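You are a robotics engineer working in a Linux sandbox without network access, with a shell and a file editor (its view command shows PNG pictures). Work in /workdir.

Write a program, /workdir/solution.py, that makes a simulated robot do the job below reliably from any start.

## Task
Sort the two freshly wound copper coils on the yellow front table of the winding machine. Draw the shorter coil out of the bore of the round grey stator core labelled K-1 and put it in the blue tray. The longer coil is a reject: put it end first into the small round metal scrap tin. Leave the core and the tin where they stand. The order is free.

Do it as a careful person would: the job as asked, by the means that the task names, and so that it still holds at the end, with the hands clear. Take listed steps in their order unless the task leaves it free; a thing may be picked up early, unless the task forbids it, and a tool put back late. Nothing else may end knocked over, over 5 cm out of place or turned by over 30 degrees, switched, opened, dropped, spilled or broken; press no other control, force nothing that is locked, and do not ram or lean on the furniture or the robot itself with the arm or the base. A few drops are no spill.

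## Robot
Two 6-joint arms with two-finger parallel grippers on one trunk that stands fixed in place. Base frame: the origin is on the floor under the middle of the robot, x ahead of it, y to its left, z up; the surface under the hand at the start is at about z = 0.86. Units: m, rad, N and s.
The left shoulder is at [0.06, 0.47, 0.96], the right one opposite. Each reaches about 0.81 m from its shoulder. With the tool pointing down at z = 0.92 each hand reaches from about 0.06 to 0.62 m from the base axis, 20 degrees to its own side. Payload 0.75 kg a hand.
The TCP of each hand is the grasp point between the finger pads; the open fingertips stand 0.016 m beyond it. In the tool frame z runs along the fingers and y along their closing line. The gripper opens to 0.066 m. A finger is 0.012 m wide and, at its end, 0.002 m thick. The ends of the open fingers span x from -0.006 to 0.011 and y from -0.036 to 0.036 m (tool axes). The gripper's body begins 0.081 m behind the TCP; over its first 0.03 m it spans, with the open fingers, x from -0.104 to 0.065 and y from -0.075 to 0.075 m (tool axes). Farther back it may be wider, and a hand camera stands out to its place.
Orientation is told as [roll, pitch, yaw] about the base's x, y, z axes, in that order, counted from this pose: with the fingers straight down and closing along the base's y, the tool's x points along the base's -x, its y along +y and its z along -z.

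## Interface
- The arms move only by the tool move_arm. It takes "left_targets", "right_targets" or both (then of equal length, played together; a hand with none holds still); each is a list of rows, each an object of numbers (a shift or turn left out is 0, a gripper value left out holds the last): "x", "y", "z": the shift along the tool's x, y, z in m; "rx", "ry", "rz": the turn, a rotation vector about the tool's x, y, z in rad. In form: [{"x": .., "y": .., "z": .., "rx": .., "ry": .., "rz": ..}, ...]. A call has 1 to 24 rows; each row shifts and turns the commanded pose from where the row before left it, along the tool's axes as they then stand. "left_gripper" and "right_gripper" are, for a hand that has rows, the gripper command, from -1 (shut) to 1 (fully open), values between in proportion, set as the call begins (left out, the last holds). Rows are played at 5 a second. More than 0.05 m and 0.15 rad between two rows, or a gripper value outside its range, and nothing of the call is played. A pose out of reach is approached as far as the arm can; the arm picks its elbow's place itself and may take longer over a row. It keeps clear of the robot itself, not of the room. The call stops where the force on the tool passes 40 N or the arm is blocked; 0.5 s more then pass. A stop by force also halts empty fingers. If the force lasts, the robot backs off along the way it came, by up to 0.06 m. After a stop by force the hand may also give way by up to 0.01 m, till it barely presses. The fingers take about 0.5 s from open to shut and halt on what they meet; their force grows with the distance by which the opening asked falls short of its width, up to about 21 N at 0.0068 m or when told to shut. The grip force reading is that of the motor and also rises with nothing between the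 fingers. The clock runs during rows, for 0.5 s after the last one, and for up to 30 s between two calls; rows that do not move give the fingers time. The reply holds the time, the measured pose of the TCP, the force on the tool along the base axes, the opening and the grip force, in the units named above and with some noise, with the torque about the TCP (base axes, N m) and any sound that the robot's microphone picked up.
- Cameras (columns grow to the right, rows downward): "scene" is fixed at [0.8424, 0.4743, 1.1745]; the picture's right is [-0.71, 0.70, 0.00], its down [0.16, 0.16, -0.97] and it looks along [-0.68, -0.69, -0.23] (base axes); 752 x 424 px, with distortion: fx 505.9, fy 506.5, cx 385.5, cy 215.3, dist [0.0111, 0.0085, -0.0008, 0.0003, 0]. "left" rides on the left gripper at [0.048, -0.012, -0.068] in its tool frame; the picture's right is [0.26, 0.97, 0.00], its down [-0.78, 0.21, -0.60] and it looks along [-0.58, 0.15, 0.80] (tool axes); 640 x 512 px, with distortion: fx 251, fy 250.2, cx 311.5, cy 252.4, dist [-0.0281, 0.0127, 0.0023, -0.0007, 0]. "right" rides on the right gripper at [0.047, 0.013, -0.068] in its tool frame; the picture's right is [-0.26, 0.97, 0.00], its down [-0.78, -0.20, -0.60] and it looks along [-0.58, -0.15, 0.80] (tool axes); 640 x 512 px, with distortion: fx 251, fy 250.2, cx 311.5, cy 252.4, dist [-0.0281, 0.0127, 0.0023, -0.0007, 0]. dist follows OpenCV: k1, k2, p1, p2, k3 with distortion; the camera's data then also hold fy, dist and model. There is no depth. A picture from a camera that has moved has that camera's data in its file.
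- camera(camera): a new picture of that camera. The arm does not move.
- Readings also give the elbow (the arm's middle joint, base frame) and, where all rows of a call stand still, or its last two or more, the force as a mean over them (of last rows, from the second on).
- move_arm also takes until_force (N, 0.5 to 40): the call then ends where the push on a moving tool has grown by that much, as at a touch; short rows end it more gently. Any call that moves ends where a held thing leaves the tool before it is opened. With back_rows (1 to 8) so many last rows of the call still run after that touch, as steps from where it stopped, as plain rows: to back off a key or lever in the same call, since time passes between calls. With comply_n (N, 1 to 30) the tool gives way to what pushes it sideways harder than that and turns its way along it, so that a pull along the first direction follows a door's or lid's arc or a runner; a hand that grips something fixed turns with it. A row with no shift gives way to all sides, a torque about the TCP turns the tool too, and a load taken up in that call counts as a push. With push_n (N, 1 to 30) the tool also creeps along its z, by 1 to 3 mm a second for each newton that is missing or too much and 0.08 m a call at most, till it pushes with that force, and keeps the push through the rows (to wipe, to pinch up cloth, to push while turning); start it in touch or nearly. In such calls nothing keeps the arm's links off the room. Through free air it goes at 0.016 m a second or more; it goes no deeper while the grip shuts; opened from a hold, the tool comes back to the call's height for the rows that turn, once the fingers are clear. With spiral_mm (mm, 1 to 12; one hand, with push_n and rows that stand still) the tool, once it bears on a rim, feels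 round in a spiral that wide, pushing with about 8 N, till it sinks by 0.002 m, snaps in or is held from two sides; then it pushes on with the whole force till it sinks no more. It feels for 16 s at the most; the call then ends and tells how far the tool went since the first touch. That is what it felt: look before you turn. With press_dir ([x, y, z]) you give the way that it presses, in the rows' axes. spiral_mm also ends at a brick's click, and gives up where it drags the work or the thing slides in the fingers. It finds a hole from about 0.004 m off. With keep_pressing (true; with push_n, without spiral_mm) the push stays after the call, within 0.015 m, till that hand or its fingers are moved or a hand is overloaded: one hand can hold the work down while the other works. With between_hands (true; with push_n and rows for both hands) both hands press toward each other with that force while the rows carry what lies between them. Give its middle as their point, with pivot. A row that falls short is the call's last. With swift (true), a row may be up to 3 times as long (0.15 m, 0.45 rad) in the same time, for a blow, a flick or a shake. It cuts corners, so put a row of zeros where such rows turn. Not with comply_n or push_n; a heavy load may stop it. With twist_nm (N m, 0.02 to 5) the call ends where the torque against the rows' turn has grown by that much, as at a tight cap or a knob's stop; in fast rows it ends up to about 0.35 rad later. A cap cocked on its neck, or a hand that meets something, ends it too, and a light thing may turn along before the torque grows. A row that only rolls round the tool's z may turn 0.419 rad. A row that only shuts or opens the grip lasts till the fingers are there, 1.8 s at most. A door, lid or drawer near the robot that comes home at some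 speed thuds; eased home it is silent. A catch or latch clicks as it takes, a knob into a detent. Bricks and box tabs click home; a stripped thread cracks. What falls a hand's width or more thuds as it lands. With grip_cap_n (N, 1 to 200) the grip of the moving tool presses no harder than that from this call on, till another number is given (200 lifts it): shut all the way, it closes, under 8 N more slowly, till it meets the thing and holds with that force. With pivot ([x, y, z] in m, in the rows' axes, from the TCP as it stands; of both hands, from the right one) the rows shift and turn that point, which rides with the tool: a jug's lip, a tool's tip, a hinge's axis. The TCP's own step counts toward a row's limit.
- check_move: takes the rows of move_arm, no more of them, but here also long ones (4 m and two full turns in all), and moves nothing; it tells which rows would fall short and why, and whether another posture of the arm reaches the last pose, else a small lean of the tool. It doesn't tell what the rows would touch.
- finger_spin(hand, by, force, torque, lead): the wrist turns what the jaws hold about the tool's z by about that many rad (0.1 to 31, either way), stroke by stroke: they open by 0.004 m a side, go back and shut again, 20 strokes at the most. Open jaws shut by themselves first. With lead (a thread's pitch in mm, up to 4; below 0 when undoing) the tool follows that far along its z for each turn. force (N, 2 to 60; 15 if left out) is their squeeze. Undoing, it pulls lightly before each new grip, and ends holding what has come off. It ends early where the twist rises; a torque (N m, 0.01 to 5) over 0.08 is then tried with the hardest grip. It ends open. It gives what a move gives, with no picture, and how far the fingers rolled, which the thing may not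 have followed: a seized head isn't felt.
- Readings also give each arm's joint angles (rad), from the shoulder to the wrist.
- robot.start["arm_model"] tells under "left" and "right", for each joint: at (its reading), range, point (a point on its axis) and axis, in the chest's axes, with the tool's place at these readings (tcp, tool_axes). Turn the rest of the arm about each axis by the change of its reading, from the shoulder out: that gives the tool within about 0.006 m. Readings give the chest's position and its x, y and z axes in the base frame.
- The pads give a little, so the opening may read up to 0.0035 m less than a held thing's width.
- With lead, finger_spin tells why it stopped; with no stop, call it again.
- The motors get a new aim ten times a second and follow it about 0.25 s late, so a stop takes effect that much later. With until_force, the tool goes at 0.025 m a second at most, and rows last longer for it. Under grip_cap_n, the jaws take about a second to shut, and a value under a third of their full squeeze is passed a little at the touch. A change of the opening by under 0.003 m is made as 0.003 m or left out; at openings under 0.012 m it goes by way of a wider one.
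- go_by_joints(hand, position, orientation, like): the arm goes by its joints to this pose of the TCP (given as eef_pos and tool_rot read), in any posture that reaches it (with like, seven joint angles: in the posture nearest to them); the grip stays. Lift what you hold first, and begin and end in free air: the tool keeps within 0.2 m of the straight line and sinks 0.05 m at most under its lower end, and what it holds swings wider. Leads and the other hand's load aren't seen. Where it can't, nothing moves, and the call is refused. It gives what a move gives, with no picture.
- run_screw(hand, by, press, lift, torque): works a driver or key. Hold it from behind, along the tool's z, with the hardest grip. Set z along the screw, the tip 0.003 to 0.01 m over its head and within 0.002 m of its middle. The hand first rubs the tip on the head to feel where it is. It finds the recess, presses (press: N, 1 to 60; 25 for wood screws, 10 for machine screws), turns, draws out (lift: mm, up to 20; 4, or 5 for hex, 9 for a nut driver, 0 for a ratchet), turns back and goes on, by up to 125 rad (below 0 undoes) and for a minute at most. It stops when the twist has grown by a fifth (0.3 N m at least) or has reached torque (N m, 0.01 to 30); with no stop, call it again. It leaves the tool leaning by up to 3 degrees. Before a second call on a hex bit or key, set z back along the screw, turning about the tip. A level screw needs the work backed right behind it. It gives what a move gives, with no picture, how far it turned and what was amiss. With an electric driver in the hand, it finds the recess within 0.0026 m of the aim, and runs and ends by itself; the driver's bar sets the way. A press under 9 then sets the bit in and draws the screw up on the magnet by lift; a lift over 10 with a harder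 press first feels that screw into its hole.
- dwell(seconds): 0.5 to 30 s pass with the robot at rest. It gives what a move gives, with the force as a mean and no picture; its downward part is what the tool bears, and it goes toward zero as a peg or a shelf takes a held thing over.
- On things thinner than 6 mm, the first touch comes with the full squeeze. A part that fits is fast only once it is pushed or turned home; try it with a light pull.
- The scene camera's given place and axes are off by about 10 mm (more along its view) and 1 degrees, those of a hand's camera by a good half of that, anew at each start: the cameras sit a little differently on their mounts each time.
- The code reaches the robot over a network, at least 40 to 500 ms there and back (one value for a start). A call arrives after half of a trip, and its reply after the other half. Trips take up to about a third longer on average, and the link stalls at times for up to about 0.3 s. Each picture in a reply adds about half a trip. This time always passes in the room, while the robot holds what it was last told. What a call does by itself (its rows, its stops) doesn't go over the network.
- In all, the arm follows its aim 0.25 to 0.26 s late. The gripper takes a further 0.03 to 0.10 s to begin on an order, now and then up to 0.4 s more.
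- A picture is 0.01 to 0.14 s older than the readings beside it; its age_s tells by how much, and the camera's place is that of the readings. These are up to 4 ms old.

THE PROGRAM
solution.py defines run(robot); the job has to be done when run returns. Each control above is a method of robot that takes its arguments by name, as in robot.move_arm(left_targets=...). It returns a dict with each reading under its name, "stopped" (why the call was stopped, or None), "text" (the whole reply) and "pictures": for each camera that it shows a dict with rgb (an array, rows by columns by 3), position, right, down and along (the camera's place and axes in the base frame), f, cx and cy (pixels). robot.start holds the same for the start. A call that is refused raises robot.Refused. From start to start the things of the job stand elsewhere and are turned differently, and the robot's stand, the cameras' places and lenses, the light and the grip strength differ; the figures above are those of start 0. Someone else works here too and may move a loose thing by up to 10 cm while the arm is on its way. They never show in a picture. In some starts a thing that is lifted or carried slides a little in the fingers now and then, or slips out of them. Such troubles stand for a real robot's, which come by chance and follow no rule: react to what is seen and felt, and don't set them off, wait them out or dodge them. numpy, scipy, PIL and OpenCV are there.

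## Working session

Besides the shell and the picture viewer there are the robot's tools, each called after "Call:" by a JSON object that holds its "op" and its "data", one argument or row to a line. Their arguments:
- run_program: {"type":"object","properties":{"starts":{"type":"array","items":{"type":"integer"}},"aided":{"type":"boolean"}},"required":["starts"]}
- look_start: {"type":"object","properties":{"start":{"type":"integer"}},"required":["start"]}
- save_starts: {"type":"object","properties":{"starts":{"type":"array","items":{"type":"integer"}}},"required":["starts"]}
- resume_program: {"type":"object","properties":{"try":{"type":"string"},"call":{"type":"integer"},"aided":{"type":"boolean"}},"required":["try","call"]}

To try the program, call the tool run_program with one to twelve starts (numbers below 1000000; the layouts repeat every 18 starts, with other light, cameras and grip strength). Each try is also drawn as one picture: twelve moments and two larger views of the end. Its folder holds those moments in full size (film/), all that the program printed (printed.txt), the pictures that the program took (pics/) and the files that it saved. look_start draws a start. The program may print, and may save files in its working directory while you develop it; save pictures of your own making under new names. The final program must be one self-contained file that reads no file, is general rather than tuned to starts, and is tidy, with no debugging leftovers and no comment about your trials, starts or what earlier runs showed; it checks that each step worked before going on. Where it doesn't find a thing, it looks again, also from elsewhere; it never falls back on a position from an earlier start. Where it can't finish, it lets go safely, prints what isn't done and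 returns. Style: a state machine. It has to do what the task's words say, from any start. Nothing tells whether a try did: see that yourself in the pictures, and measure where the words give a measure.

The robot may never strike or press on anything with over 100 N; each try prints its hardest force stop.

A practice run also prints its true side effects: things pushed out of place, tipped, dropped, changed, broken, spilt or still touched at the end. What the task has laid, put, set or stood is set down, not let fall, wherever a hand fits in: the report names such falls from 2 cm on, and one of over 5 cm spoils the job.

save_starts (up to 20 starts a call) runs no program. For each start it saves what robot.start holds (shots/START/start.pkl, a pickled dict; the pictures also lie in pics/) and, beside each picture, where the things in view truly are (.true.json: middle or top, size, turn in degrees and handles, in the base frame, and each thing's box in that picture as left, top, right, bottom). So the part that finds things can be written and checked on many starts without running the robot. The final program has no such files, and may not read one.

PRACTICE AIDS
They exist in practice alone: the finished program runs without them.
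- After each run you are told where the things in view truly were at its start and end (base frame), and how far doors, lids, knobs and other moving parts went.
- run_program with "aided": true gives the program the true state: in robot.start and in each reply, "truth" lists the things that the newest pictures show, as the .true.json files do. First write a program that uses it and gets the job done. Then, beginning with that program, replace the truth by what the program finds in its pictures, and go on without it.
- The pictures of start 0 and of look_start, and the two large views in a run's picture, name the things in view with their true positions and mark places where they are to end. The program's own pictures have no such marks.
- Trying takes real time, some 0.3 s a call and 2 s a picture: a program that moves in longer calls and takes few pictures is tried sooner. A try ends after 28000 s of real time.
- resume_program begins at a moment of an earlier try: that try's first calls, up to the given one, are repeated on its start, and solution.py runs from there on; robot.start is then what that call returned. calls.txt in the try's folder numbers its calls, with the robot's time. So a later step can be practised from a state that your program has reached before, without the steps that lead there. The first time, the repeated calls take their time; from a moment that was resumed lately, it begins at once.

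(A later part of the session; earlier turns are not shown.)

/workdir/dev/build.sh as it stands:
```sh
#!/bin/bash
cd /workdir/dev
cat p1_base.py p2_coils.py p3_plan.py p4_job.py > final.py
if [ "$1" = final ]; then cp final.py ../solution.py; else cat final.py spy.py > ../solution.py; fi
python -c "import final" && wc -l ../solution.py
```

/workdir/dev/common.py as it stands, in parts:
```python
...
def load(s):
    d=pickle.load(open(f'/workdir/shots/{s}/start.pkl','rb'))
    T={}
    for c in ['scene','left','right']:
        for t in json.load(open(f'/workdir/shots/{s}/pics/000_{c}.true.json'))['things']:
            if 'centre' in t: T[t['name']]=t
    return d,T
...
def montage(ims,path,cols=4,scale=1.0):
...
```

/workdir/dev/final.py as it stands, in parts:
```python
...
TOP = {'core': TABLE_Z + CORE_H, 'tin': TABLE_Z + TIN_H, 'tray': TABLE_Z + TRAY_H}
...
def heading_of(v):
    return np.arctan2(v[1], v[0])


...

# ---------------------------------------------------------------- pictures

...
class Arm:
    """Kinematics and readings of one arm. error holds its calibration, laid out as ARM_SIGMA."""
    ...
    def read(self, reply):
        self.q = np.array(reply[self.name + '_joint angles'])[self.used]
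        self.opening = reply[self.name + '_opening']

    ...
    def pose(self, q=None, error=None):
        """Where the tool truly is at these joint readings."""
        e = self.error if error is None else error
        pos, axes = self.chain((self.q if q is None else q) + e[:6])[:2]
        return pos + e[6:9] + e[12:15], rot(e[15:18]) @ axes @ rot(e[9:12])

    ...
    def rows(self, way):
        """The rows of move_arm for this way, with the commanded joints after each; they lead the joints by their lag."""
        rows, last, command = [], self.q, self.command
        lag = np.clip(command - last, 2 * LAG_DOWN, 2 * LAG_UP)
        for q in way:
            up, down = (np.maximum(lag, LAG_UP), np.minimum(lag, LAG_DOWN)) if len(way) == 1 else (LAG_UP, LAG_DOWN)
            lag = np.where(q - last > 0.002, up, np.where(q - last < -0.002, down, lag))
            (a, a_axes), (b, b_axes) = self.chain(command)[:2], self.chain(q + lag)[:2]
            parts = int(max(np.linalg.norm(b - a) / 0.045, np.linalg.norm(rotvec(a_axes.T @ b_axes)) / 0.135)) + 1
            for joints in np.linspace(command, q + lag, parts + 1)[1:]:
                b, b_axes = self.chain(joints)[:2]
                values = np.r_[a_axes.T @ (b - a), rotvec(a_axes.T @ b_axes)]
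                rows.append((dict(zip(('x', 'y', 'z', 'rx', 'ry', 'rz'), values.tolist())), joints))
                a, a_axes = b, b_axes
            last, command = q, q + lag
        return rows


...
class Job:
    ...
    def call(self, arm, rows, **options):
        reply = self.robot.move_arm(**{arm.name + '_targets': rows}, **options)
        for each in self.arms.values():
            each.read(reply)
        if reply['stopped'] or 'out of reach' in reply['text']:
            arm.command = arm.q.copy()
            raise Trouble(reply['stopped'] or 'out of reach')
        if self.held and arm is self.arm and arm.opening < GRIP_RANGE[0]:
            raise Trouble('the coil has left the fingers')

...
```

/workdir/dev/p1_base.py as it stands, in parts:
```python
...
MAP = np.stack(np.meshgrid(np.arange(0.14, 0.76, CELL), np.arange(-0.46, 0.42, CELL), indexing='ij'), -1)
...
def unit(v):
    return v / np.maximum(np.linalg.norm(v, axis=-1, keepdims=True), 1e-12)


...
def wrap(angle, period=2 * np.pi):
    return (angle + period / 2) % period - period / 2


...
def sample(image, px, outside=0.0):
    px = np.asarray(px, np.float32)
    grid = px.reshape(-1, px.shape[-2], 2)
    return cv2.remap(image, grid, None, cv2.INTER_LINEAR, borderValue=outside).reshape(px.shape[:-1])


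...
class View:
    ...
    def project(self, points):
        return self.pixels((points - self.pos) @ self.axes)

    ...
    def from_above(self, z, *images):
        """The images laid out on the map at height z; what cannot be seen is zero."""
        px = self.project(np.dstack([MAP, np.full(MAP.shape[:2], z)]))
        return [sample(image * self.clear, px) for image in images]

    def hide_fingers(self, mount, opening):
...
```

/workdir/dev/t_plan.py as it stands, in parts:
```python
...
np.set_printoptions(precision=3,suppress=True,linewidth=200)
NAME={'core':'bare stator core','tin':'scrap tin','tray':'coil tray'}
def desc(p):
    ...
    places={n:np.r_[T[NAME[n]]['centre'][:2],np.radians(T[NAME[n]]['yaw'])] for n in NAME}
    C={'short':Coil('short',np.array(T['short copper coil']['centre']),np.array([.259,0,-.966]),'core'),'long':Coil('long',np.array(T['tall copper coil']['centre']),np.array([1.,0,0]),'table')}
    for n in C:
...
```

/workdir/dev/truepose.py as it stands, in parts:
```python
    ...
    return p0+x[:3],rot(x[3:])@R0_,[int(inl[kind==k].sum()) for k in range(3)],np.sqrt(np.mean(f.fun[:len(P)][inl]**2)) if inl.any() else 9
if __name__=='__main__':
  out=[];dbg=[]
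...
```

View /workdir/runs/005_start1/film.png

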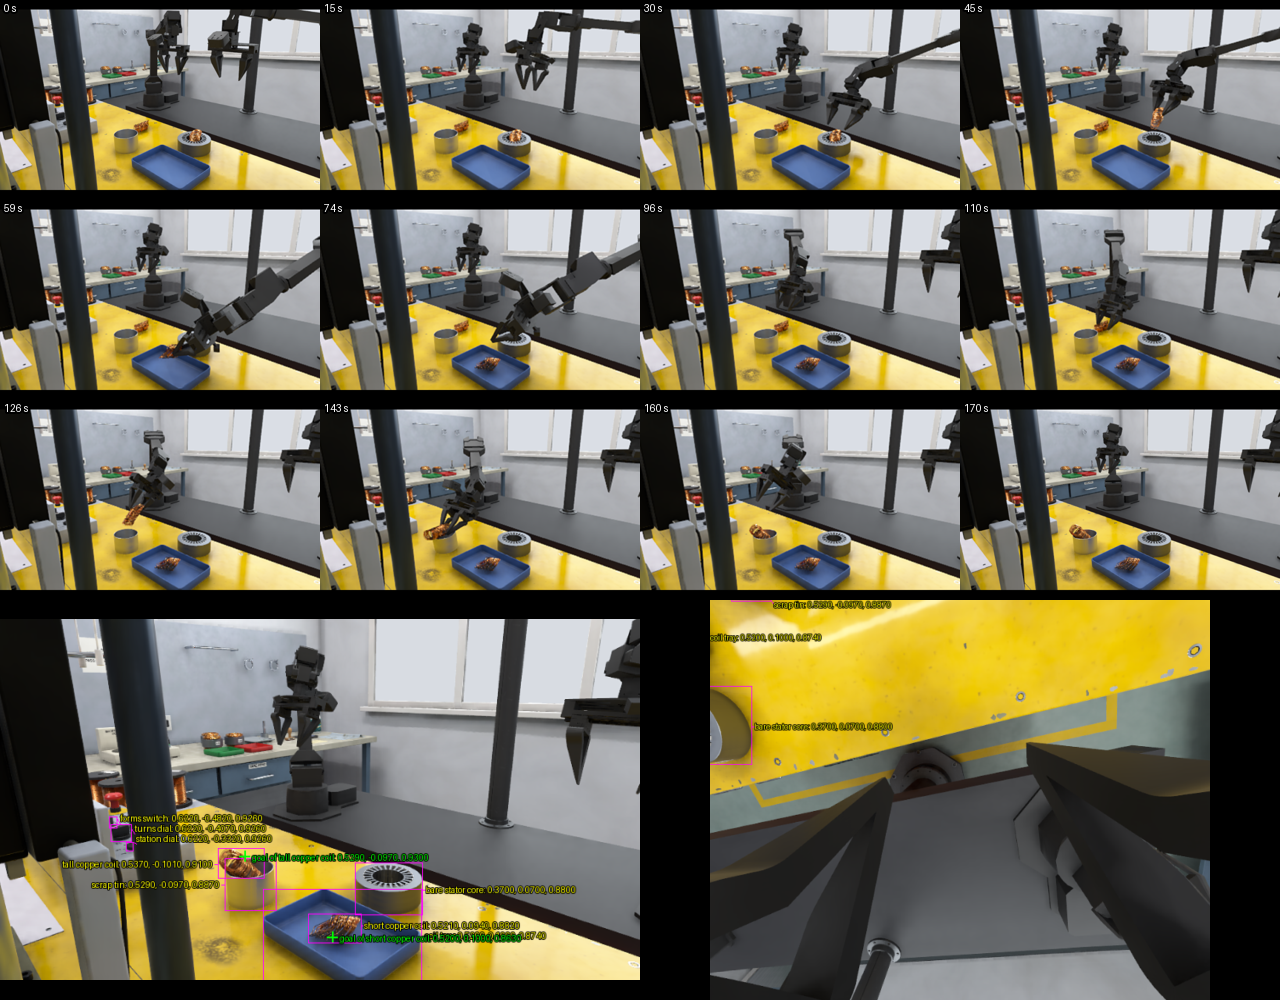

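```bash
cd /workdir/dev; cat > rep.py <<'EOF'
import sys,glob,pickle
from common import *
from final import *
np.set_printoptions(precision=1,suppress=True,linewidth=220)
NAME={'core':'bare stator core','tin':'scrap tin','tray':'coil tray','short':'short copper coil','long':'tall copper coil'}
def getlog(run):
    L=pickle.load(open(glob.glob(f'/workdir/runs/{run}/log.pkl')[0],'rb'))
    for e in L:
        for p in (e.get('reply',{}).get('pictures') or {}).values(): p['rgb']=cv2.imdecode(p['rgb'],1)
    return L
def truth(r):
    return {k:t for t in (r.get('truth') or []) for k,n in NAME.items() if t['name']==n and 'centre' in t}
def report(run,a=0,b=999):
    L=getlog(run);arms={h:Arm(h,L[0]['reply']) for h in ('left','right')}
    for i,e in enumerate(L):
        if not a<=i<=b: continue
        r=e.get('reply',{});T=truth(r);st='/'.join(e.get('stack',[])[:3])
        if e['call']=='move_arm':
            h='left' if 'left_targets' in e['args'] else 'right';A=arms[h]
            if not r: print(i,st,'REFUSED');continue
            A.read(r);A.error=e['error'][h];p,R=A.pose()
            print(i,st,h[0],len(e['args'][h+'_targets']),'p',p*1e3,'F',np.array(r[h+'_ft_force']),'o %.1f'%(A.opening*1e3),r['stopped'] or '',r.get('sound') or '',
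              *(['c',(np.array(T[e['name']]['centre'])-p)@R*1e3,T[e['name']]['yaw'],T[e['name']]['tilt']] if e['held'] and e['name'] in T else []))
        for h,seen,pos,axes,places,coils in e.get('seen',[]):
            print(i,st,h[0],'  SEE',*[n+str((places[n][:2]-T[n]['centre'][:2])*1e3) if n in T else n for n in TOP if n in seen],
                  *[n+':'+c['where']+(str((c['centre']-T[n]['centre'])*1e3) if n in T else '')+'%.0f/%.0f'%(np.degrees(heading_of(c['axis'])),np.degrees(np.arcsin(c['axis'][2]))) for n,c in coils.items() if n in seen],
                  *['-'+n for n in list(e.get('places',[]))+list(e.get('coils',[])) if n not in places and n not in coils])
def pics(run,idx=None,path='/workdir/pics/m.png',cols=5,scale=0.5):
    L=getlog(run);ims=[]
    for i,e in enumerate(L):
        if e['call']=='camera' and (idx is None or i in idx):
            im=list(e['reply']['pictures'].values())[0]['rgb'].copy();cv2.putText(im,'%d %s'%(i,e['stack'][0]),(5,35),0,1.2,(255,0,255),3);ims.append(im)
    montage(ims,path,cols,scale)
if __name__=='__main__':
    report(sys.argv[1],*map(int,sys.argv[2:]))
    pics(sys.argv[1])
EOF
python rep.py 005_start1; cat ../runs/005_start1/printed.txt
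```

```text
0  r   SEE core[-19.4   6.5] tin[-22.1  14.2] long:table[-14.6  11.7   1. ]5/0
0  l   SEE core[-9.  -3.9] tray[-11.4  -8. ] short:core[-9.  -3.8 -2.7]-3/-72
1 search/travel/park r 16 p [ 258.  -231.1 1108.6] F [ 7.9 12.8  9. ] o 65.9  
2 search/travel/park r 15 p [ 238.5 -322.6 1082. ] F [6.8 8.4 9. ] o 65.9  
3 search/travel/follow l 16 p [ 322.    89.5 1077.6] F [-8.3 15.7 -6.3] o 65.9  
4 search/travel/follow l 16 p [ 380.5   59.7 1061.8] F [-6.3 12.5 -2.7] o 65.9  
5 search/look l   SEE core[-9.6 -4.4] tin[-14.3  -6.6] tray[-10.7  -7.8] short:core[-9.9 -4.3 -2.5]-2/-71
6 approach/close_in/travel l 4 p [342.2  66.3 992.4] F [  7.  -18.7  -0.2] o 65.9  
7 approach/look l   SEE core[-7.5 -5.4] tin[-12.8  -7.5] short:core[-7.2 -5.2 -2.9]-5/-74
8 approach/close_in/straight l 5 p [346.9  66.7 950.8] F [-0.2 -2.2  6. ] o 65.9  
9 approach/look l   SEE core[-6.3 -6.1] short:core[-6.  -6.1 -2.9]-1/-73
10 grasp/straight/follow l 6 p [348.1  65.  916.3] F [-1.2 -0.3  5.3] o 65.9  
11 grasp/look l   SEE core[-7.  -6.2] short:core[-6.6 -6.1 -3. ]-1/-74
12 grasp/grip/call l 3 p [348.   65.7 914.4] F [0.4 0.2 3.6] o 31.9  
13 grasp/look l   SEE core[-7.6 -5.8]
14 lift/straight/follow l 12 p [336.8  66.4 990.8] F [ 1.  -0.5 -9.6] o 31.9   c [-0.2 -5.6 30.6] -90.0 14
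15 lift/look l   SEE core[-7.1 -5.8] tin[-12.5  -8.1]
16 carry/close_in/travel l 16 p [ 394.5   78.5 1000.2] F [-10.9  12.   -3.4] o 31.9   c [ 6.7 -0.1 26.4] -35.0 40
17 carry/close_in/travel l 16 p [503.6 115.8 979.9] F [ 2.5 -0.1  6.1] o 31.9   c [ 2.4  9.4 20.1] 22.0 76
18 carry/look l   SEE core[ 158.  -235.6] tin[-12.9  -6.6] tray[ -7.1 -10.2]
19 carry/close_in/straight l 5 p [503.  114.3 936.7] F [ 2.5 -1.   5.8] o 31.9   c [ 1.  10.6 20.1] 23.0 76
20 carry/close_in/straight l 2 p [502.8 112.7 937. ] F [-11.2   6.1   1.1] o 31.9   c [ 1.9  9.8 21. ] 22.0 76
21 carry/close_in/straight l 2 p [504.2 112.8 936.7] F [-12.6   8.    0.9] o 31.9   c [ 0.7 10.2 20.4] 22.0 76
22 carry/look l   SEE tray[ -6.7 -10.8]
23 set_down/straight/follow l 6 p [503.6 112.5 902.5] F [2.1 0.  8.6] o 31.9   c [-0.9 10.9 19. ] 23.0 76
24 set_down/look l   SEE
25 set_down/grip/call l 3 p [503.2 112.5 898.6] F [-0.4 -0.3  4.3] o 47.9  
26 set_down/rise/straight l 8 p [502.5 112.1 977.1] F [ 0.4 -0.2 -9.8] o 47.9  
27 set_down/grip/call l 3 p [503.2 111.8 978.9] F [ 3.6 -1.6 -8.2] o 65.9  
28 inspect/travel/follow l 24 p [ 482.7   88.3 1018.2] F [-13.5  19.8  -7.7] o 65.9  
29 inspect/look l   SEE core[-8.  -5.2] tin[-12.4  -8.1] tray[-7.1 -9.4] short:tray[-8.7 -5.4 -2. ]-64/0
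30 search/travel/park l 13 p [ 238.5  323.4 1083.3] F [ 8.9 -7.8  5.5] o 65.9  
31 search/travel/follow r 10 p [ 379.  -149.8 1060.6] F [ -8.8 -14.6  -6.5] o 65.9  
32 search/look r   SEE core[-3.8 -6.1] tin[-6.2 -7.4] tray[-4.  -7.8] long:table[-8.6 -5.   1. ]0/0
33 approach/close_in/travel r 5 p [ 367.8 -184.1  960.8] F [ 9.1 14.6  0.7] o 65.9  
34 approach/look r   SEE tin[-5.5 -7.2] long:table[-7.5 -5.6  1. ]0/0
35 approach/close_in/straight r 5 p [ 370.8 -185.6  917.4] F [0.7 3.1 7. ] o 65.9  
36 approach/look r   SEE long:table[-6.6 -5.3  1. ]0/0
37 grasp/straight/follow r 7 p [ 371.3 -185.4  882.8] F [2.2 3.  6.9] o 65.9  
38 grasp/look r   SEE long:table[-6.5 -5.7  1. ]0/0
39 grasp/grip/call r 3 p [ 370.7 -185.1  881. ] F [-1.8 -0.2  5.8] o 35.9  
40 grasp/look r   SEE
41 lift/straight/follow r 11 p [ 368.5 -186.1  959.2] F [ -1.3   0.9 -11.6] o 35.9   c [-2.4 -5.8 29.9] 2.0 143
42 lift/look r   SEE tin[-5.1 -7.3]
43 carry/close_in/travel r 15 p [ 447.6 -138.3  983.4] F [ -9.4 -11.9  -1.8] o 35.9   c [-13.5  -2.4  31.5] -95.0 141
44 carry/close_in/travel r 15 p [ 517.6 -103.9 1003.3] F [-13.2 -17.   -2.9] o 35.9   c [-6.7  6.9 32.9] -179.0 145
45 carry/look r   SEE tin[-5.3 -7.6]
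46 carry/close_in/straight r 3 p [ 519.7 -106.1  985. ] F [2.1 5.4 6. ] o 35.9   c [-7.1  8.1 31.2] -179.0 145
47 carry/close_in/straight r 2 p [ 520.3 -107.8  985.8] F [-12.4 -16.3  -3. ] o 35.9   c [-7.4  8.  31.4] -180.0 145
48 carry/close_in/straight r 2 p [ 521.7 -105.   990.7] F [-12.3 -16.4  -3.1] o 35.9   c [-7.8  8.  30.5] -179.0 144
49 carry/look r   SEE tin[-5.4 -7.7]
50 set_down/straight/follow r 11 p [ 521.9 -104.4  931.1] F [2.6 5.6 9.8] o 35.9   c [-19.8   8.4  22.7] 160.0 92
51 set_down/straight/follow r 2 p [ 518.7 -106.   926.1] F [-2.6 -4.1  5.8] o 35.9   c [-20.5   8.1  19.7] 1.0 80
52 set_down/straight/follow r 2 p [ 520.6 -105.2  925.1] F [-14.2 -13.8   3.7] o 35.9   c [-20.    8.1  19. ] 3.0 79
53 set_down/straight/follow r 2 p [ 521.3 -105.1  924.6] F [-10.3 -12.9   2.6] o 35.9   c [-20.5   8.1  18.9] 3.0 79
54 set_down/look r   SEE
55 set_down/grip/call r 3 p [ 521.7 -104.7  925.3] F [0.7 2.2 1.4] o 47.9  
56 set_down/rise/straight r 8 p [ 520.9 -104.7  999.8] F [-0.4 -0.5 -9.2] o 47.9  
57 set_down/grip/call r 3 p [ 521.1 -104.5 1001.8] F [-0.5 -0.9 -7.4] o 65.9  
58 inspect/travel/follow r 16 p [ 506.6 -111.  1019.4] F [-8.1 -9.9 -6.9] o 65.9  
59 inspect/travel/follow r 15 p [ 485.9 -107.2 1036.9] F [-6.  -6.6 -2.8] o 65.9  
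60 inspect/look r   SEE core[-3.2 -6.1] tin[-6.8 -7.5] tray[-3.9 -8.3] short:tray[-4.6 -4.4 -2. ]-68/0 long:tin[-8.8 -8.6 -5.4]140/-65
61 finish/park/follow r 13 p [ 236.8 -321.3 1082.8] F [8.2 8.9 6.3] o 65.9  
```

View /workdir/pics/m.png

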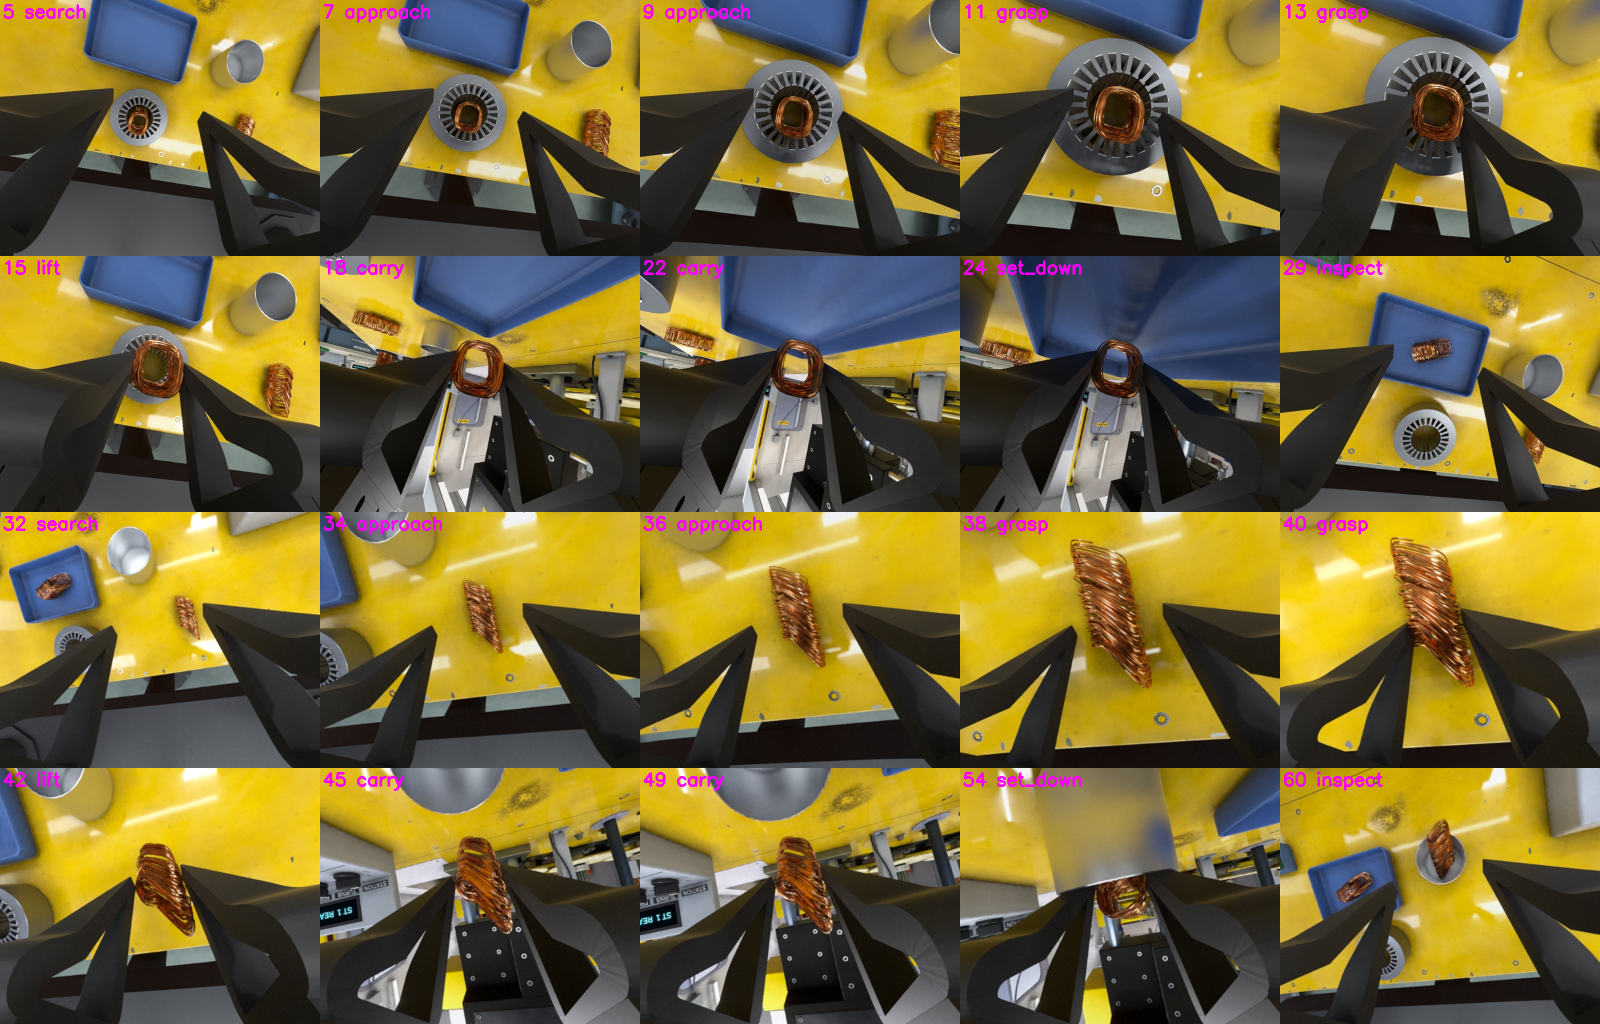

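```bash
cd /workdir/dev; python - <<'EOF'
s=open('p1_base.py').read()
s=s.replace('''        """The images laid out on the map at height z; what cannot be seen is zero."""
        px = self.project(np.dstack([MAP, np.full(MAP.shape[:2], z)]))
        return [sample(image * self.clear, px) for image in images]
''','''        """The images laid out on the map at height z; what is hidden or seen at a grazing angle is zero."""
        points = np.dstack([MAP, np.full(MAP.shape[:2], z)])
        px, steep = self.project(points), unit(self.pos - points)[..., 2] > 0.38
        return [sample(image * self.clear, px) * steep for image in images]
''')
open('p1_base.py','w').write(s)
s=open('rep.py').read()
s=s.replace("""*(['c',(np.array(T[e['name']]['centre'])-p)@R*1e3,T[e['name']]['yaw'],T[e['name']]['tilt']] if e['held'] and e['name'] in T else []))""",
"""*(['c',(np.array(T[e['name']]['centre'])+G-p)@R*1e3,'ang %.0f'%inhand(T[e['name']],R),T[e['name']]['yaw'],T[e['name']]['tilt']] if (e['held'] or 'grasp' in st) and e['name'] in T else []))""")
s=s.replace("""        for h,seen,pos,axes,places,coils in e.get('seen',[]):
""","""        for h,seen,pos,axes,places,coils in e.get('seen',[]):
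            d=[places[n][:2]-T[n]['centre'][:2] for n in TOP if n in seen and n in T]
            if d: G=np.r_[d[0],0]
""")
s=s.replace("def report(run,a=0,b=999):\n","""def taxis(t):
    y,ti=np.radians(t['yaw']),np.radians(t['tilt'])
    return np.array([np.sin(y)*np.sin(ti),-np.cos(y)*np.sin(ti),np.cos(ti)])
def inhand(t,R):
    y,ti=np.radians(t['yaw']),np.radians(t['tilt'])
    # axis lies in the tool's x-z plane and has the true tilt: two solutions
    base=np.arctan2(R[2,0],R[2,2]);k=np.hypot(R[2,0],R[2,2]);d=np.arccos(np.clip(-abs(np.cos(ti))/k,-1,1))
    c=[np.degrees(wrap(base+s*d)) for s in (1,-1)]
    return min(c,key=lambda a:abs(a-(25 if 'tall' in t['name'] else -25)))
def report(run,a=0,b=999):
    G=np.zeros(3)
""")
s=s.replace("        if not a<=i<=b: continue\n","        print=builtins.print if a<=i<=b else (lambda *x:None)\n").replace("import sys,glob,pickle","import sys,glob,pickle,builtins")
open('rep.py','w').write(s)
EOF
./build.sh; python rep.py 005_start1 36 54 | cut -c1-170
```

```text
1070 ../solution.py
36 approach/look r   SEE long:table[-6.6 -5.3  1. ]0/0
37 grasp/straight/follow r 7 p [ 371.3 -185.4  882.8] F [2.2 3.  6.9] o 65.9   c [ 8.1  0.9 12.5] ang 60 -90.0 90
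38 grasp/look r   SEE long:table[-6.5 -5.7  1. ]0/0
39 grasp/grip/call r 3 p [ 370.7 -185.1  881. ] F [-1.8 -0.2  5.8] o 35.9   c [ 9.5  2.2 11.2] ang 60 93.0 90
40 grasp/look r   SEE
41 lift/straight/follow r 11 p [ 368.5 -186.1  959.2] F [ -1.3   0.9 -11.6] o 35.9   c [-7.1  1.3 27.2] ang 8 2.0 143
42 lift/look r   SEE tin[-5.1 -7.3]
43 carry/close_in/travel r 15 p [ 447.6 -138.3  983.4] F [ -9.4 -11.9  -1.8] o 35.9   c [-6.   1.2 28.3] ang 2 -95.0 141
44 carry/close_in/travel r 15 p [ 517.6 -103.9 1003.3] F [-13.2 -17.   -2.9] o 35.9   c [-3.4 -0.3 29.1] ang 14 -179.0 145
45 carry/look r   SEE tin[-5.3 -7.6]
46 carry/close_in/straight r 3 p [ 519.7 -106.1  985. ] F [2.1 5.4 6. ] o 35.9   c [-3.7  0.5 27.2] ang 14 -179.0 145
47 carry/close_in/straight r 2 p [ 520.3 -107.8  985.8] F [-12.4 -16.3  -3. ] o 35.9   c [-4.   0.4 27.5] ang 14 -180.0 145
48 carry/close_in/straight r 2 p [ 521.7 -105.   990.7] F [-12.3 -16.4  -3.1] o 35.9   c [-4.4  0.5 26.5] ang 14 -179.0 144
49 carry/look r   SEE tin[-5.4 -7.7]
50 set_down/straight/follow r 11 p [ 521.9 -104.4  931.1] F [2.6 5.6 9.8] o 35.9   c [-16.4   0.7  18.5] ang -38 160.0 92
51 set_down/straight/follow r 2 p [ 518.7 -106.   926.1] F [-2.6 -4.1  5.8] o 35.9   c [-17.    0.3  15.6] ang -30 1.0 80
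52 set_down/straight/follow r 2 p [ 520.6 -105.2  925.1] F [-14.2 -13.8   3.7] o 35.9   c [-16.5   0.4  14.9] ang -29 3.0 79
53 set_down/straight/follow r 2 p [ 521.3 -105.1  924.6] F [-10.3 -12.9   2.6] o 35.9   c [-17.    0.4  14.8] ang -29 3.0 79
54 set_down/look r   SEE
```

Call:
{"op": "run_program", "data": {
  "starts": [0,2,3],
  "aided": true
}}

```text
start 0: the program ran to its end; ended at 186 s after 69 calls; force stops 0; side effects: none; picture: runs/006_start0/film.png
truly, at the start (base frame, m): short copper coil middle [0.367, 0.02, 0.892], turned -90.0 degrees; coil tray top [0.52, 0.05, 0.863], turned -92.0 degrees; tall copper coil middle [0.39, -0.229, 0.876], turned -90.0 degrees; scrap tin middle [0.402, -0.147, 0.887], turned -11.0 degrees; bare stator core middle [0.37, 0.02, 0.88], turned -90.0 degrees; coil tray middle [0.52, 0.05, 0.874], turned -90.0 degrees; start button middle [0.562, -0.385, 0.925], slid to -0.0 (shut 0.0, open 0.005); index button middle [0.562, -0.46, 0.925], slid to -0.0 (shut 0.0, open 0.005); station dial middle [0.622, -0.382, 0.926], turned to 0.0 degrees (shut 0.0, open 150.0); sponge middle [0.63, 0.25, 0.876]
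truly, at the end (base frame, m): short copper coil middle [0.515, 0.046, 0.882], turned 17.0 degrees; coil tray top [0.52, 0.05, 0.863], turned -92.0 degrees; tall copper coil middle [0.403, -0.143, 0.898], turned 163.0 degrees; scrap tin middle [0.402, -0.148, 0.887], turned -11.0 degrees; start button middle [0.562, -0.385, 0.925], slid to -0.0 (shut 0.0, open 0.005); bare stator core middle [0.37, 0.02, 0.88], turned -90.0 degrees; index button middle [0.562, -0.46, 0.925], slid to -0.0 (shut 0.0, open 0.005); reset button middle [0.562, -0.535, 0.925], slid to -0.0 (shut 0.0, open 0.005); station dial middle [0.622, -0.382, 0.926], turned to 0.0 degrees (shut 0.0, open 150.0); turns dial middle [0.622, -0.457, 0.926], turned to 60.0 degrees (shut 0.0, open 120.0); coil tray middle [0.52, 0.05, 0.874], turned -90.0 degrees; sponge middle [0.63, 0.25, 0.876]
truly, parts that move: start button slides from 0 (shut) to 5 (open) mm: -0 at the start, -0 to -0 on the way, -0 at the end; index button slides from 0 (shut) to 5 (open) mm: -0 at the start, -0 to -0 on the way, -0 at the end; station dial turns from 0 (shut) to 150 (open) degrees: 0 at the start, 0 to 0 on the way, 0 at the end; reset button slides from 0 (shut) to 5 (open) mm: -0 at the start, -0 to -0 on the way, -0 at the end; turns dial turns from 0 (shut) to 120 (open) degrees: 60 at the start, 60 to 60 on the way, 60 at the end; air valve turns from 0 (shut) to 90 (open) degrees: 90 at the start, 90 to 90 on the way, 90 at the end; forms switch turns from 0 (shut) to 90 (open) degrees: 0 at the start, 0 to 0 on the way, 0 at the end; clamps switch turns from 0 (shut) to 90 (open) degrees: 0 at the start, 0 to 0 on the way, 0 at the end

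start 2: the program ran to its end; ended at 209 s after 70 calls; force stops 0; side effects: none; picture: runs/006_start2/film.png
truly, at the start (base frame, m): short copper coil middle [0.367, 0.12, 0.892], turned -90.0 degrees; coil tray top [0.52, 0.15, 0.863], turned -92.0 degrees; tall copper coil middle [0.39, -0.129, 0.876], turned -90.0 degrees; scrap tin middle [0.371, -0.025, 0.887], turned -109.0 degrees; bare stator core middle [0.37, 0.12, 0.88], turned -90.0 degrees; coil tray middle [0.52, 0.15, 0.874], turned -90.0 degrees; start button middle [0.562, -0.285, 0.925], slid to -0.0 (shut 0.0, open 0.005); station dial middle [0.622, -0.282, 0.926], turned to 0.0 degrees (shut 0.0, open 150.0); sponge middle [0.63, 0.35, 0.876]
truly, at the end (base frame, m): short copper coil middle [0.513, 0.146, 0.882], turned -4.0 degrees; coil tray top [0.52, 0.15, 0.863], turned -92.0 degrees; tall copper coil middle [0.372, -0.019, 0.898], turned 174.0 degrees; scrap tin middle [0.372, -0.024, 0.887], turned -109.0 degrees; bare stator core middle [0.37, 0.12, 0.88], turned -90.0 degrees; coil tray middle [0.52, 0.15, 0.874], turned -90.0 degrees; sponge middle [0.63, 0.35, 0.876]
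truly, parts that move: start button slides from 0 (shut) to 5 (open) mm: -0 at the start, -0 to -0 on the way, -0 at the end; station dial turns from 0 (shut) to 150 (open) degrees: 0 at the start, 0 to 0 on the way, 0 at the end; reset button slides from 0 (shut) to 5 (open) mm: -0 at the start, -0 to -0 on the way, -0 at the end; turns dial turns from 0 (shut) to 120 (open) degrees: 60 at the start, 60 to 60 on the way, 60 at the end; air valve turns from 0 (shut) to 90 (open) degrees: 90 at the start, 90 to 90 on the way, 90 at the end; emergency stop slides from 0 (shut) to 9 (open) mm: 0 at the start, 0 to 0 on the way, 0 at the end; clamps switch turns from 0 (shut) to 90 (open) degrees: 0 at the start, 0 to 0 on the way, 0 at the end; forms switch turns from 0 (shut) to 90 (open) degrees: 0 at the start, 0 to 0 on the way, 0 at the end

start 3: the program ran to its end; ended at 182 s after 72 calls; force stops 0; side effects: none; picture: runs/006_start3/film.png
truly, at the start (base frame, m): short copper coil middle [0.317, 0.07, 0.892], turned -90.0 degrees; coil tray top [0.47, 0.1, 0.863], turned -92.0 degrees; tall copper coil middle [0.34, -0.179, 0.876], turned -90.0 degrees; scrap tin middle [0.341, -0.071, 0.887], turned 119.0 degrees; bare stator core middle [0.32, 0.07, 0.88], turned -90.0 degrees; coil tray middle [0.47, 0.1, 0.874], turned -90.0 degrees; start button middle [0.512, -0.335, 0.925], slid to -0.0 (shut 0.0, open 0.005); station dial middle [0.572, -0.332, 0.926], turned to 0.0 degrees (shut 0.0, open 150.0); index button middle [0.512, -0.41, 0.925], slid to -0.0 (shut 0.0, open 0.005); turns dial middle [0.572, -0.407, 0.926], turned to 60.0 degrees (shut 0.0, open 120.0); reset button middle [0.512, -0.485, 0.925], slid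 to -0.0 (shut 0.0, open 0.005); sponge middle [0.58, 0.3, 0.876]; forms switch middle [0.572, -0.482, 0.926], turned to 0.0 degrees (shut 0.0, open 90.0)
truly, at the end (base frame, m): short copper coil middle [0.469, 0.094, 0.882], turned -9.0 degrees; coil tray top [0.47, 0.1, 0.863], turned -92.0 degrees; tall copper coil middle [0.344, -0.066, 0.899], turned -172.0 degrees; scrap tin middle [0.341, -0.071, 0.887], turned 119.0 degrees; start button middle [0.512, -0.335, 0.925], slid to -0.0 (shut 0.0, open 0.005); bare stator core middle [0.32, 0.07, 0.88], turned -90.0 degrees; index button middle [0.512, -0.41, 0.925], slid to -0.0 (shut 0.0, open 0.005); reset button middle [0.512, -0.485, 0.925], slid to -0.0 (shut 0.0, open 0.005); station dial middle [0.572, -0.332, 0.926], turned to 0.0 degrees (shut 0.0, open 150.0); turns dial middle [0.572, -0.407, 0.926], turned to 60.0 degrees (shut 0.0, open 120.0); coil tray middle [0.47, 0.1, 0.874], turned -90.0 degrees; sponge middle [0.58, 0.3, 0.876]; forms switch middle [0.572, -0.482, 0.926], turned to 0.0 degrees (shut 0.0, open 90.0); emergency stop middle [0.51, -0.615, 0.949], slid to 0.0 (shut 0.0, open 0.009); clamps switch middle [0.572, -0.557, 0.926], turned to 0.0 degrees (shut 0.0, open 90.0)
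truly, parts that move: start button slides from 0 (shut) to 5 (open) mm: -0 at the start, -0 to -0 on the way, -0 at the end; station dial turns from 0 (shut) to 150 (open) degrees: 0 at the start, 0 to 0 on the way, 0 at the end; index button slides from 0 (shut) to 5 (open) mm: -0 at the start, -0 to -0 on the way, -0 at the end; turns dial turns from 0 (shut) to 120 (open) degrees: 60 at the start, 60 to 60 on the way, 60 at the end; reset button slides from 0 (shut) to 5 (open) mm: -0 at the start, -0 to -0 on the way, -0 at the end; forms switch turns from 0 (shut) to 90 (open) degrees: 0 at the start, 0 to 0 on the way, 0 at the end; emergency stop slides from 0 (shut) to 9 (open) mm: 0 at the start, 0 to 0 on the way, 0 at the end; clamps switch turns from 0 (shut) to 90 (open) degrees: 0 at the start, 0 to 0 on the way, 0 at the end
lift: stopped in row 6 (right hand): the held thing left the tool; the commanded pose is now the measured one
```

```bash
cd /workdir/dev; for s in 0 2 3; do echo == $s; python rep.py 006_start$s 0 99 | grep -E "grasp/grip|lift/|carry/close_in/tr|set_down/st|recover|SEE.*long|SEE.*tin\[ ?-?[0-9]{2}" | sed -e 's/straight\/follow//; s/close_in\///' | cut -c1-160; done
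```

```text
== 0
0  r   SEE core[  8.6 -14.8] tin[  4.5 -17.3] long:table[ -0.8 -16.3   1. ]-0/0 short:core[  7.9 -16.4  -2.1]24/-68
17 grasp/grip/call l 3 p [348.9  25.5 916.1] F [-0.2 -0.6  5.6] o 34.3   c [-4.3 -0.8 27.9] ang -26 -92.0 14
19 lift/ l 11 p [335.9  26.8 991.5] F [ 0.7  0.1 -9. ] o 34.3   c [-2.4 -1.9 27.2] ang -26 -93.0 14
20 lift/look l   SEE core[-3.2  1.3] tin[-1.6  2.3]
21 carry/travel l 17 p [ 396.9   39.4 1002.6] F [-6.5  7.   1. ] o 34.3   c [-2.3 -5.5 29.5] ang -24 -32.0 45
22 carry/travel l 16 p [505.5  79.3 978.5] F [ 0.7 -0.8  6. ] o 34.3   c [ 2.  -2.2 27.7] ang -26 19.0 81
23 carry/look l   SEE tray[-1.9  1.2] -long
27 set_down/ l 6 p [506.8  78.2 897. ] F [-1.   2.5  5. ] o 33.9   c [-6.  -1.7 27.6] ang -31 17.0 86
28 set_down/ l 2 p [509.7  77.  900.5] F [-7.6  6.1  3.7] o 33.9   c [-5.8 -2.1 28.6] ang -32 17.0 87
40 search/look r   SEE tin[0.5 3.5] tray[-1.2  2.7] long:table[-1.   3.4  1. ]2/0
42 approach/look r   SEE tin[1.1 3.7] long:table[-0.4  3.4  1. ]1/0
45 approach/look r   SEE tin[1.2 4.2] long:table[0.7 2.9 1. ]2/0
46 grasp/grip/call r 3 p [ 378.  -223.3  917.9] F [0.7 2.8 3.5] o 48.0   c [-9.4  1.8 42.9] ang 60 -90.0 90
49 grasp/look r   SEE long:table[-0.2  2.2  1. ]2/0
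50 grasp/grip/call r 3 p [ 380.4 -226.   882.2] F [-3.3 -2.7  2. ] o 36.3   c [ 6.7 -0.7  9.9] ang 60 -86.0 90
52 lift/ r 11 p [ 380.6 -225.8  963.4] F [ -0.4   0.4 -10.1] o 36.3   c [ 6.4 -0.4 10. ] ang 60 -111.0 90
53 lift/look r   SEE tin[1.2 3.9]
54 carry/travel r 16 p [ 396.  -185.4  983.7] F [ -6.8 -11.9  -3.1] o 36.3   c [ 7.7  1.7 10.9] ang 58 -140.0 116
55 carry/travel r 15 p [ 403.5 -143.5 1006.6] F [ -6.5 -13.6  -2.8] o 36.3   c [ 8.7  0.5 10.8] ang 40 180.0 170
60 set_down/ r 10 p [ 402.9 -143.9  927.7] F [0.5 2.1 6.6] o 36.3   c [ 9.4 -1.1 10.2] ang 40 -180.0 170
61 set_down/ r 2 p [ 404.8 -143.1  927.6] F [-8.5 -9.2  1.3] o 36.3   c [ 7.1 -1.   9.7] ang 40 -180.0 170
68 inspect/look r   SEE core[1.3 4.2] tin[2.7 5.1] tray[0.3 5. ] long:tin[0.7 6.3 5.7]-81/-69
== 2
0  r   SEE core[-13.7   6.6] tin[-10.2   7.2] long:table[-9.2  9.2  1. ]4/0 short:core[-14.3   4.8  -2.1]27/-68
16 grasp/grip/call l 3 p [355.4 122.1 915. ] F [-0.5 -1.2  3.7] o 34.2   c [-5.8 -0.7 25.3] ang -25 -92.0 15
18 lift/ l 12 p [343.  124.2 994.3] F [ 1.   1.2 -9.3] o 33.8   c [-4.9 -1.2 25.2] ang -26 -92.0 15
19 lift/look l   SEE core[ 0.7 -1. ] tin[ 0.7 -0.7]
20 carry/travel l 16 p [414.8 145.5 996.8] F [-12.7  11.   -6.6] o 33.8   c [-2.9 -2.  24.8] ang -24 -36.0 34
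21 carry/travel l 16 p [520.1 175.5 977.8] F [ 3.7 -0.5  6. ] o 33.8   c [-1.4 -0.3 23.1] ang -26 1.0 76
28 set_down/ l 7 p [525.2 172.4 902.4] F [ 3.8 -0.3  6.4] o 33.8   c [-5.4 -1.3 25.9] ang -31 0.0 81
29 set_down/ l 2 p [522.5 171.3 900.1] F [15.9 -4.4 -2.8] o 33.8   c [-6.3 -1.5 26.4] ang -33 -1.0 83
38 search/look r   SEE core[ 1.5 -2. ] tin[-0.4 -1.3] tray[ 1.3 -3.9] long:table[-3.6 -1.4  1. ]0/0
40 approach/look r   SEE core[ 1.2 -2.9] tin[-0.2 -1.6] long:table[-3.8 -2.4  1. ]1/0
45 approach/look r   SEE tin[-0.1 -1.5] long:table[-3.8 -2.2  1. ]2/0
48 grasp/look r   SEE long:table[-3.6 -2.2  1. ]1/0
49 grasp/grip/call r 3 p [ 374.8 -131.3  883.2] F [-4.2 -5.7  2.6] o 36.1   c [10.8  0.8 13.4] ang 60 86.0 90
51 lift/ r 11 p [ 373.9 -131.3  962.9] F [ 2.1  1.3 -9.4] o 36.1   c [10.9  0.7 13.1] ang 60 -16.0 90
52 lift/look r   SEE core[ 1.4 -2.5] tin[-0.2 -1.4]
53 carry/travel r 16 p [377.2 -76.6 986.2] F [ -5.1 -14.6  -2.6] o 36.1   c [10.8 -1.2 13.8] ang 58 -139.0 116
54 carry/travel r 15 p [ 368.1  -25.8 1011.4] F [ -4.3 -17.2  -3.9] o 36.1   c [ 9.  -1.7 14.7] ang 40 -179.0 170
59 set_down/ r 10 p [371.5 -28.2 930. ] F [-1.7  0.6  5.5] o 36.1   c [ 9.2 -0.3 12.5] ang 40 -179.0 170
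66 inspect/look r   SEE core[ 1.9 -2.7] tin[-0.1 -2.2] tray[ 1.4 -3.8] short:core[-140.9  -30.2    6.4]94/-80 long:tin[0.5 0.1 6.3]-94/-66
== 3
0  r   SEE core[ 4.9 -1.5] tin[ 3.4 -2.1] long:table[-0.8 -0.4  1. ]2/0 short:core[ 5.2 -3.3 -2.5]33/-71
12 grasp/grip/call l 3 p [307.5  76.4 915.8] F [-2.2  1.3  5.6] o 32.0   c [-6.1  0.1 26. ] ang -26 -91.0 14
14 lift/ l 11 p [295.4  76.6 995.1] F [ 1.2  1.1 -9.5] o 32.0   c [-6.3 -0.8 26.2] ang -26 -91.0 14
15 lift/look l   SEE core[2.8 4.4] tin[2.3 4.2]
16 carry/travel l 14 p [362.3 103.5 987.7] F [-12.5  12.8  -6.4] o 32.0   c [-4.4 -0.5 26.5] ang -27 -46.0 34
17 carry/travel l 14 p [476.7 132.  979.9] F [ 3.6 -2.1  5.9] o 32.0   c [-3.6 -1.1 24.5] ang -26 -9.0 76
23 set_down/ l 7 p [477.2 127.5 901.8] F [7.2 0.6 6.3] o 32.0   c [-5.4  0.4 26.7] ang -28 -9.0 79
32 search/look r   SEE tin[5.5 3.7] tray[4.7 4.3] long:table[3.9 4.6 1. ]1/0
34 approach/look r   SEE tin[5.7 3. ] long:table[3.7 3.8 1. ]1/0
37 approach/look r   SEE long:table[3.6 3.2 1. ]0/0
39 grasp/look r   SEE long:table[3.7 3.5 1. ]1/0
40 grasp/grip/call r 3 p [ 330.7 -176.7  882.4] F [ 0.1 -0.2  6.6] o 36.0   c [10.2  0.5 12.2] ang 60 -117.0 90
42 lift/ r 11 p [ 329.8 -177.2  928.5] F [0.7 0.9 1.3] o 0.0 stopped in row 6 (right hand): the held thing left the tool; the commanded pose is now the measured
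43 recover/grip/call r 3 p [ 329.8 -177.2  928.5] F [0.8 0.9 1.5] o 65.7  
44 recover/rise/straight r 7 p [ 329.4 -178.3 1000.9] F [ 0.3 -0.4 -9.3] o 65.7  
46 search/look r   SEE tin[6.2 3.3] tray[5.2 4.1] long:table[4.9 3.8 1. ]4/0
48 approach/look r   SEE tin[6.2 3.1] long:table[4.9 3.4 1. ]2/0
51 approach/look r   SEE tin[5.6 3.1] long:table[4.1 3.1 1. ]2/0
53 grasp/look r   SEE long:table[3.7 2.9 1. ]3/0
54 grasp/grip/call r 3 p [ 330.6 -180.9  881.1] F [-0.3  0.   4.6] o 36.0   c [10.1  0.6 10.5] ang 60 76.0 90
56 lift/ r 11 p [ 330.3 -180.9  962.4] F [  0.   -1.8 -10.3] o 36.0   c [ 7.8 -0.4 13.1] ang 54 -3.0 96
57 lift/look r   SEE core[5.1 2.9] tin[5.6 3.8]
58 carry/travel r 16 p [ 344.3 -125.2  982.2] F [ -4.1 -12.2  -1.9] o 36.0   c [10.6  1.4 13.8] ang 53 -134.0 116
59 carry/travel r 16 p [ 344.8  -66.9 1007.1] F [ -3.5 -16.3  -2.6] o 36.0   c [ 9.3 -1.2 13. ] ang 54 180.0 179
64 set_down/ r 10 p [347.1 -67.6 930.2] F [0.9 4.8 8.3] o 36.0   c [11.1 -1.3 14.2] ang 52 180.0 177
71 inspect/look r   SEE core[5.9 2.6] tin[6.9 3.2] tray[4.9 3.4] long:tin[3.5 4.7 4.8]-86/-68
```

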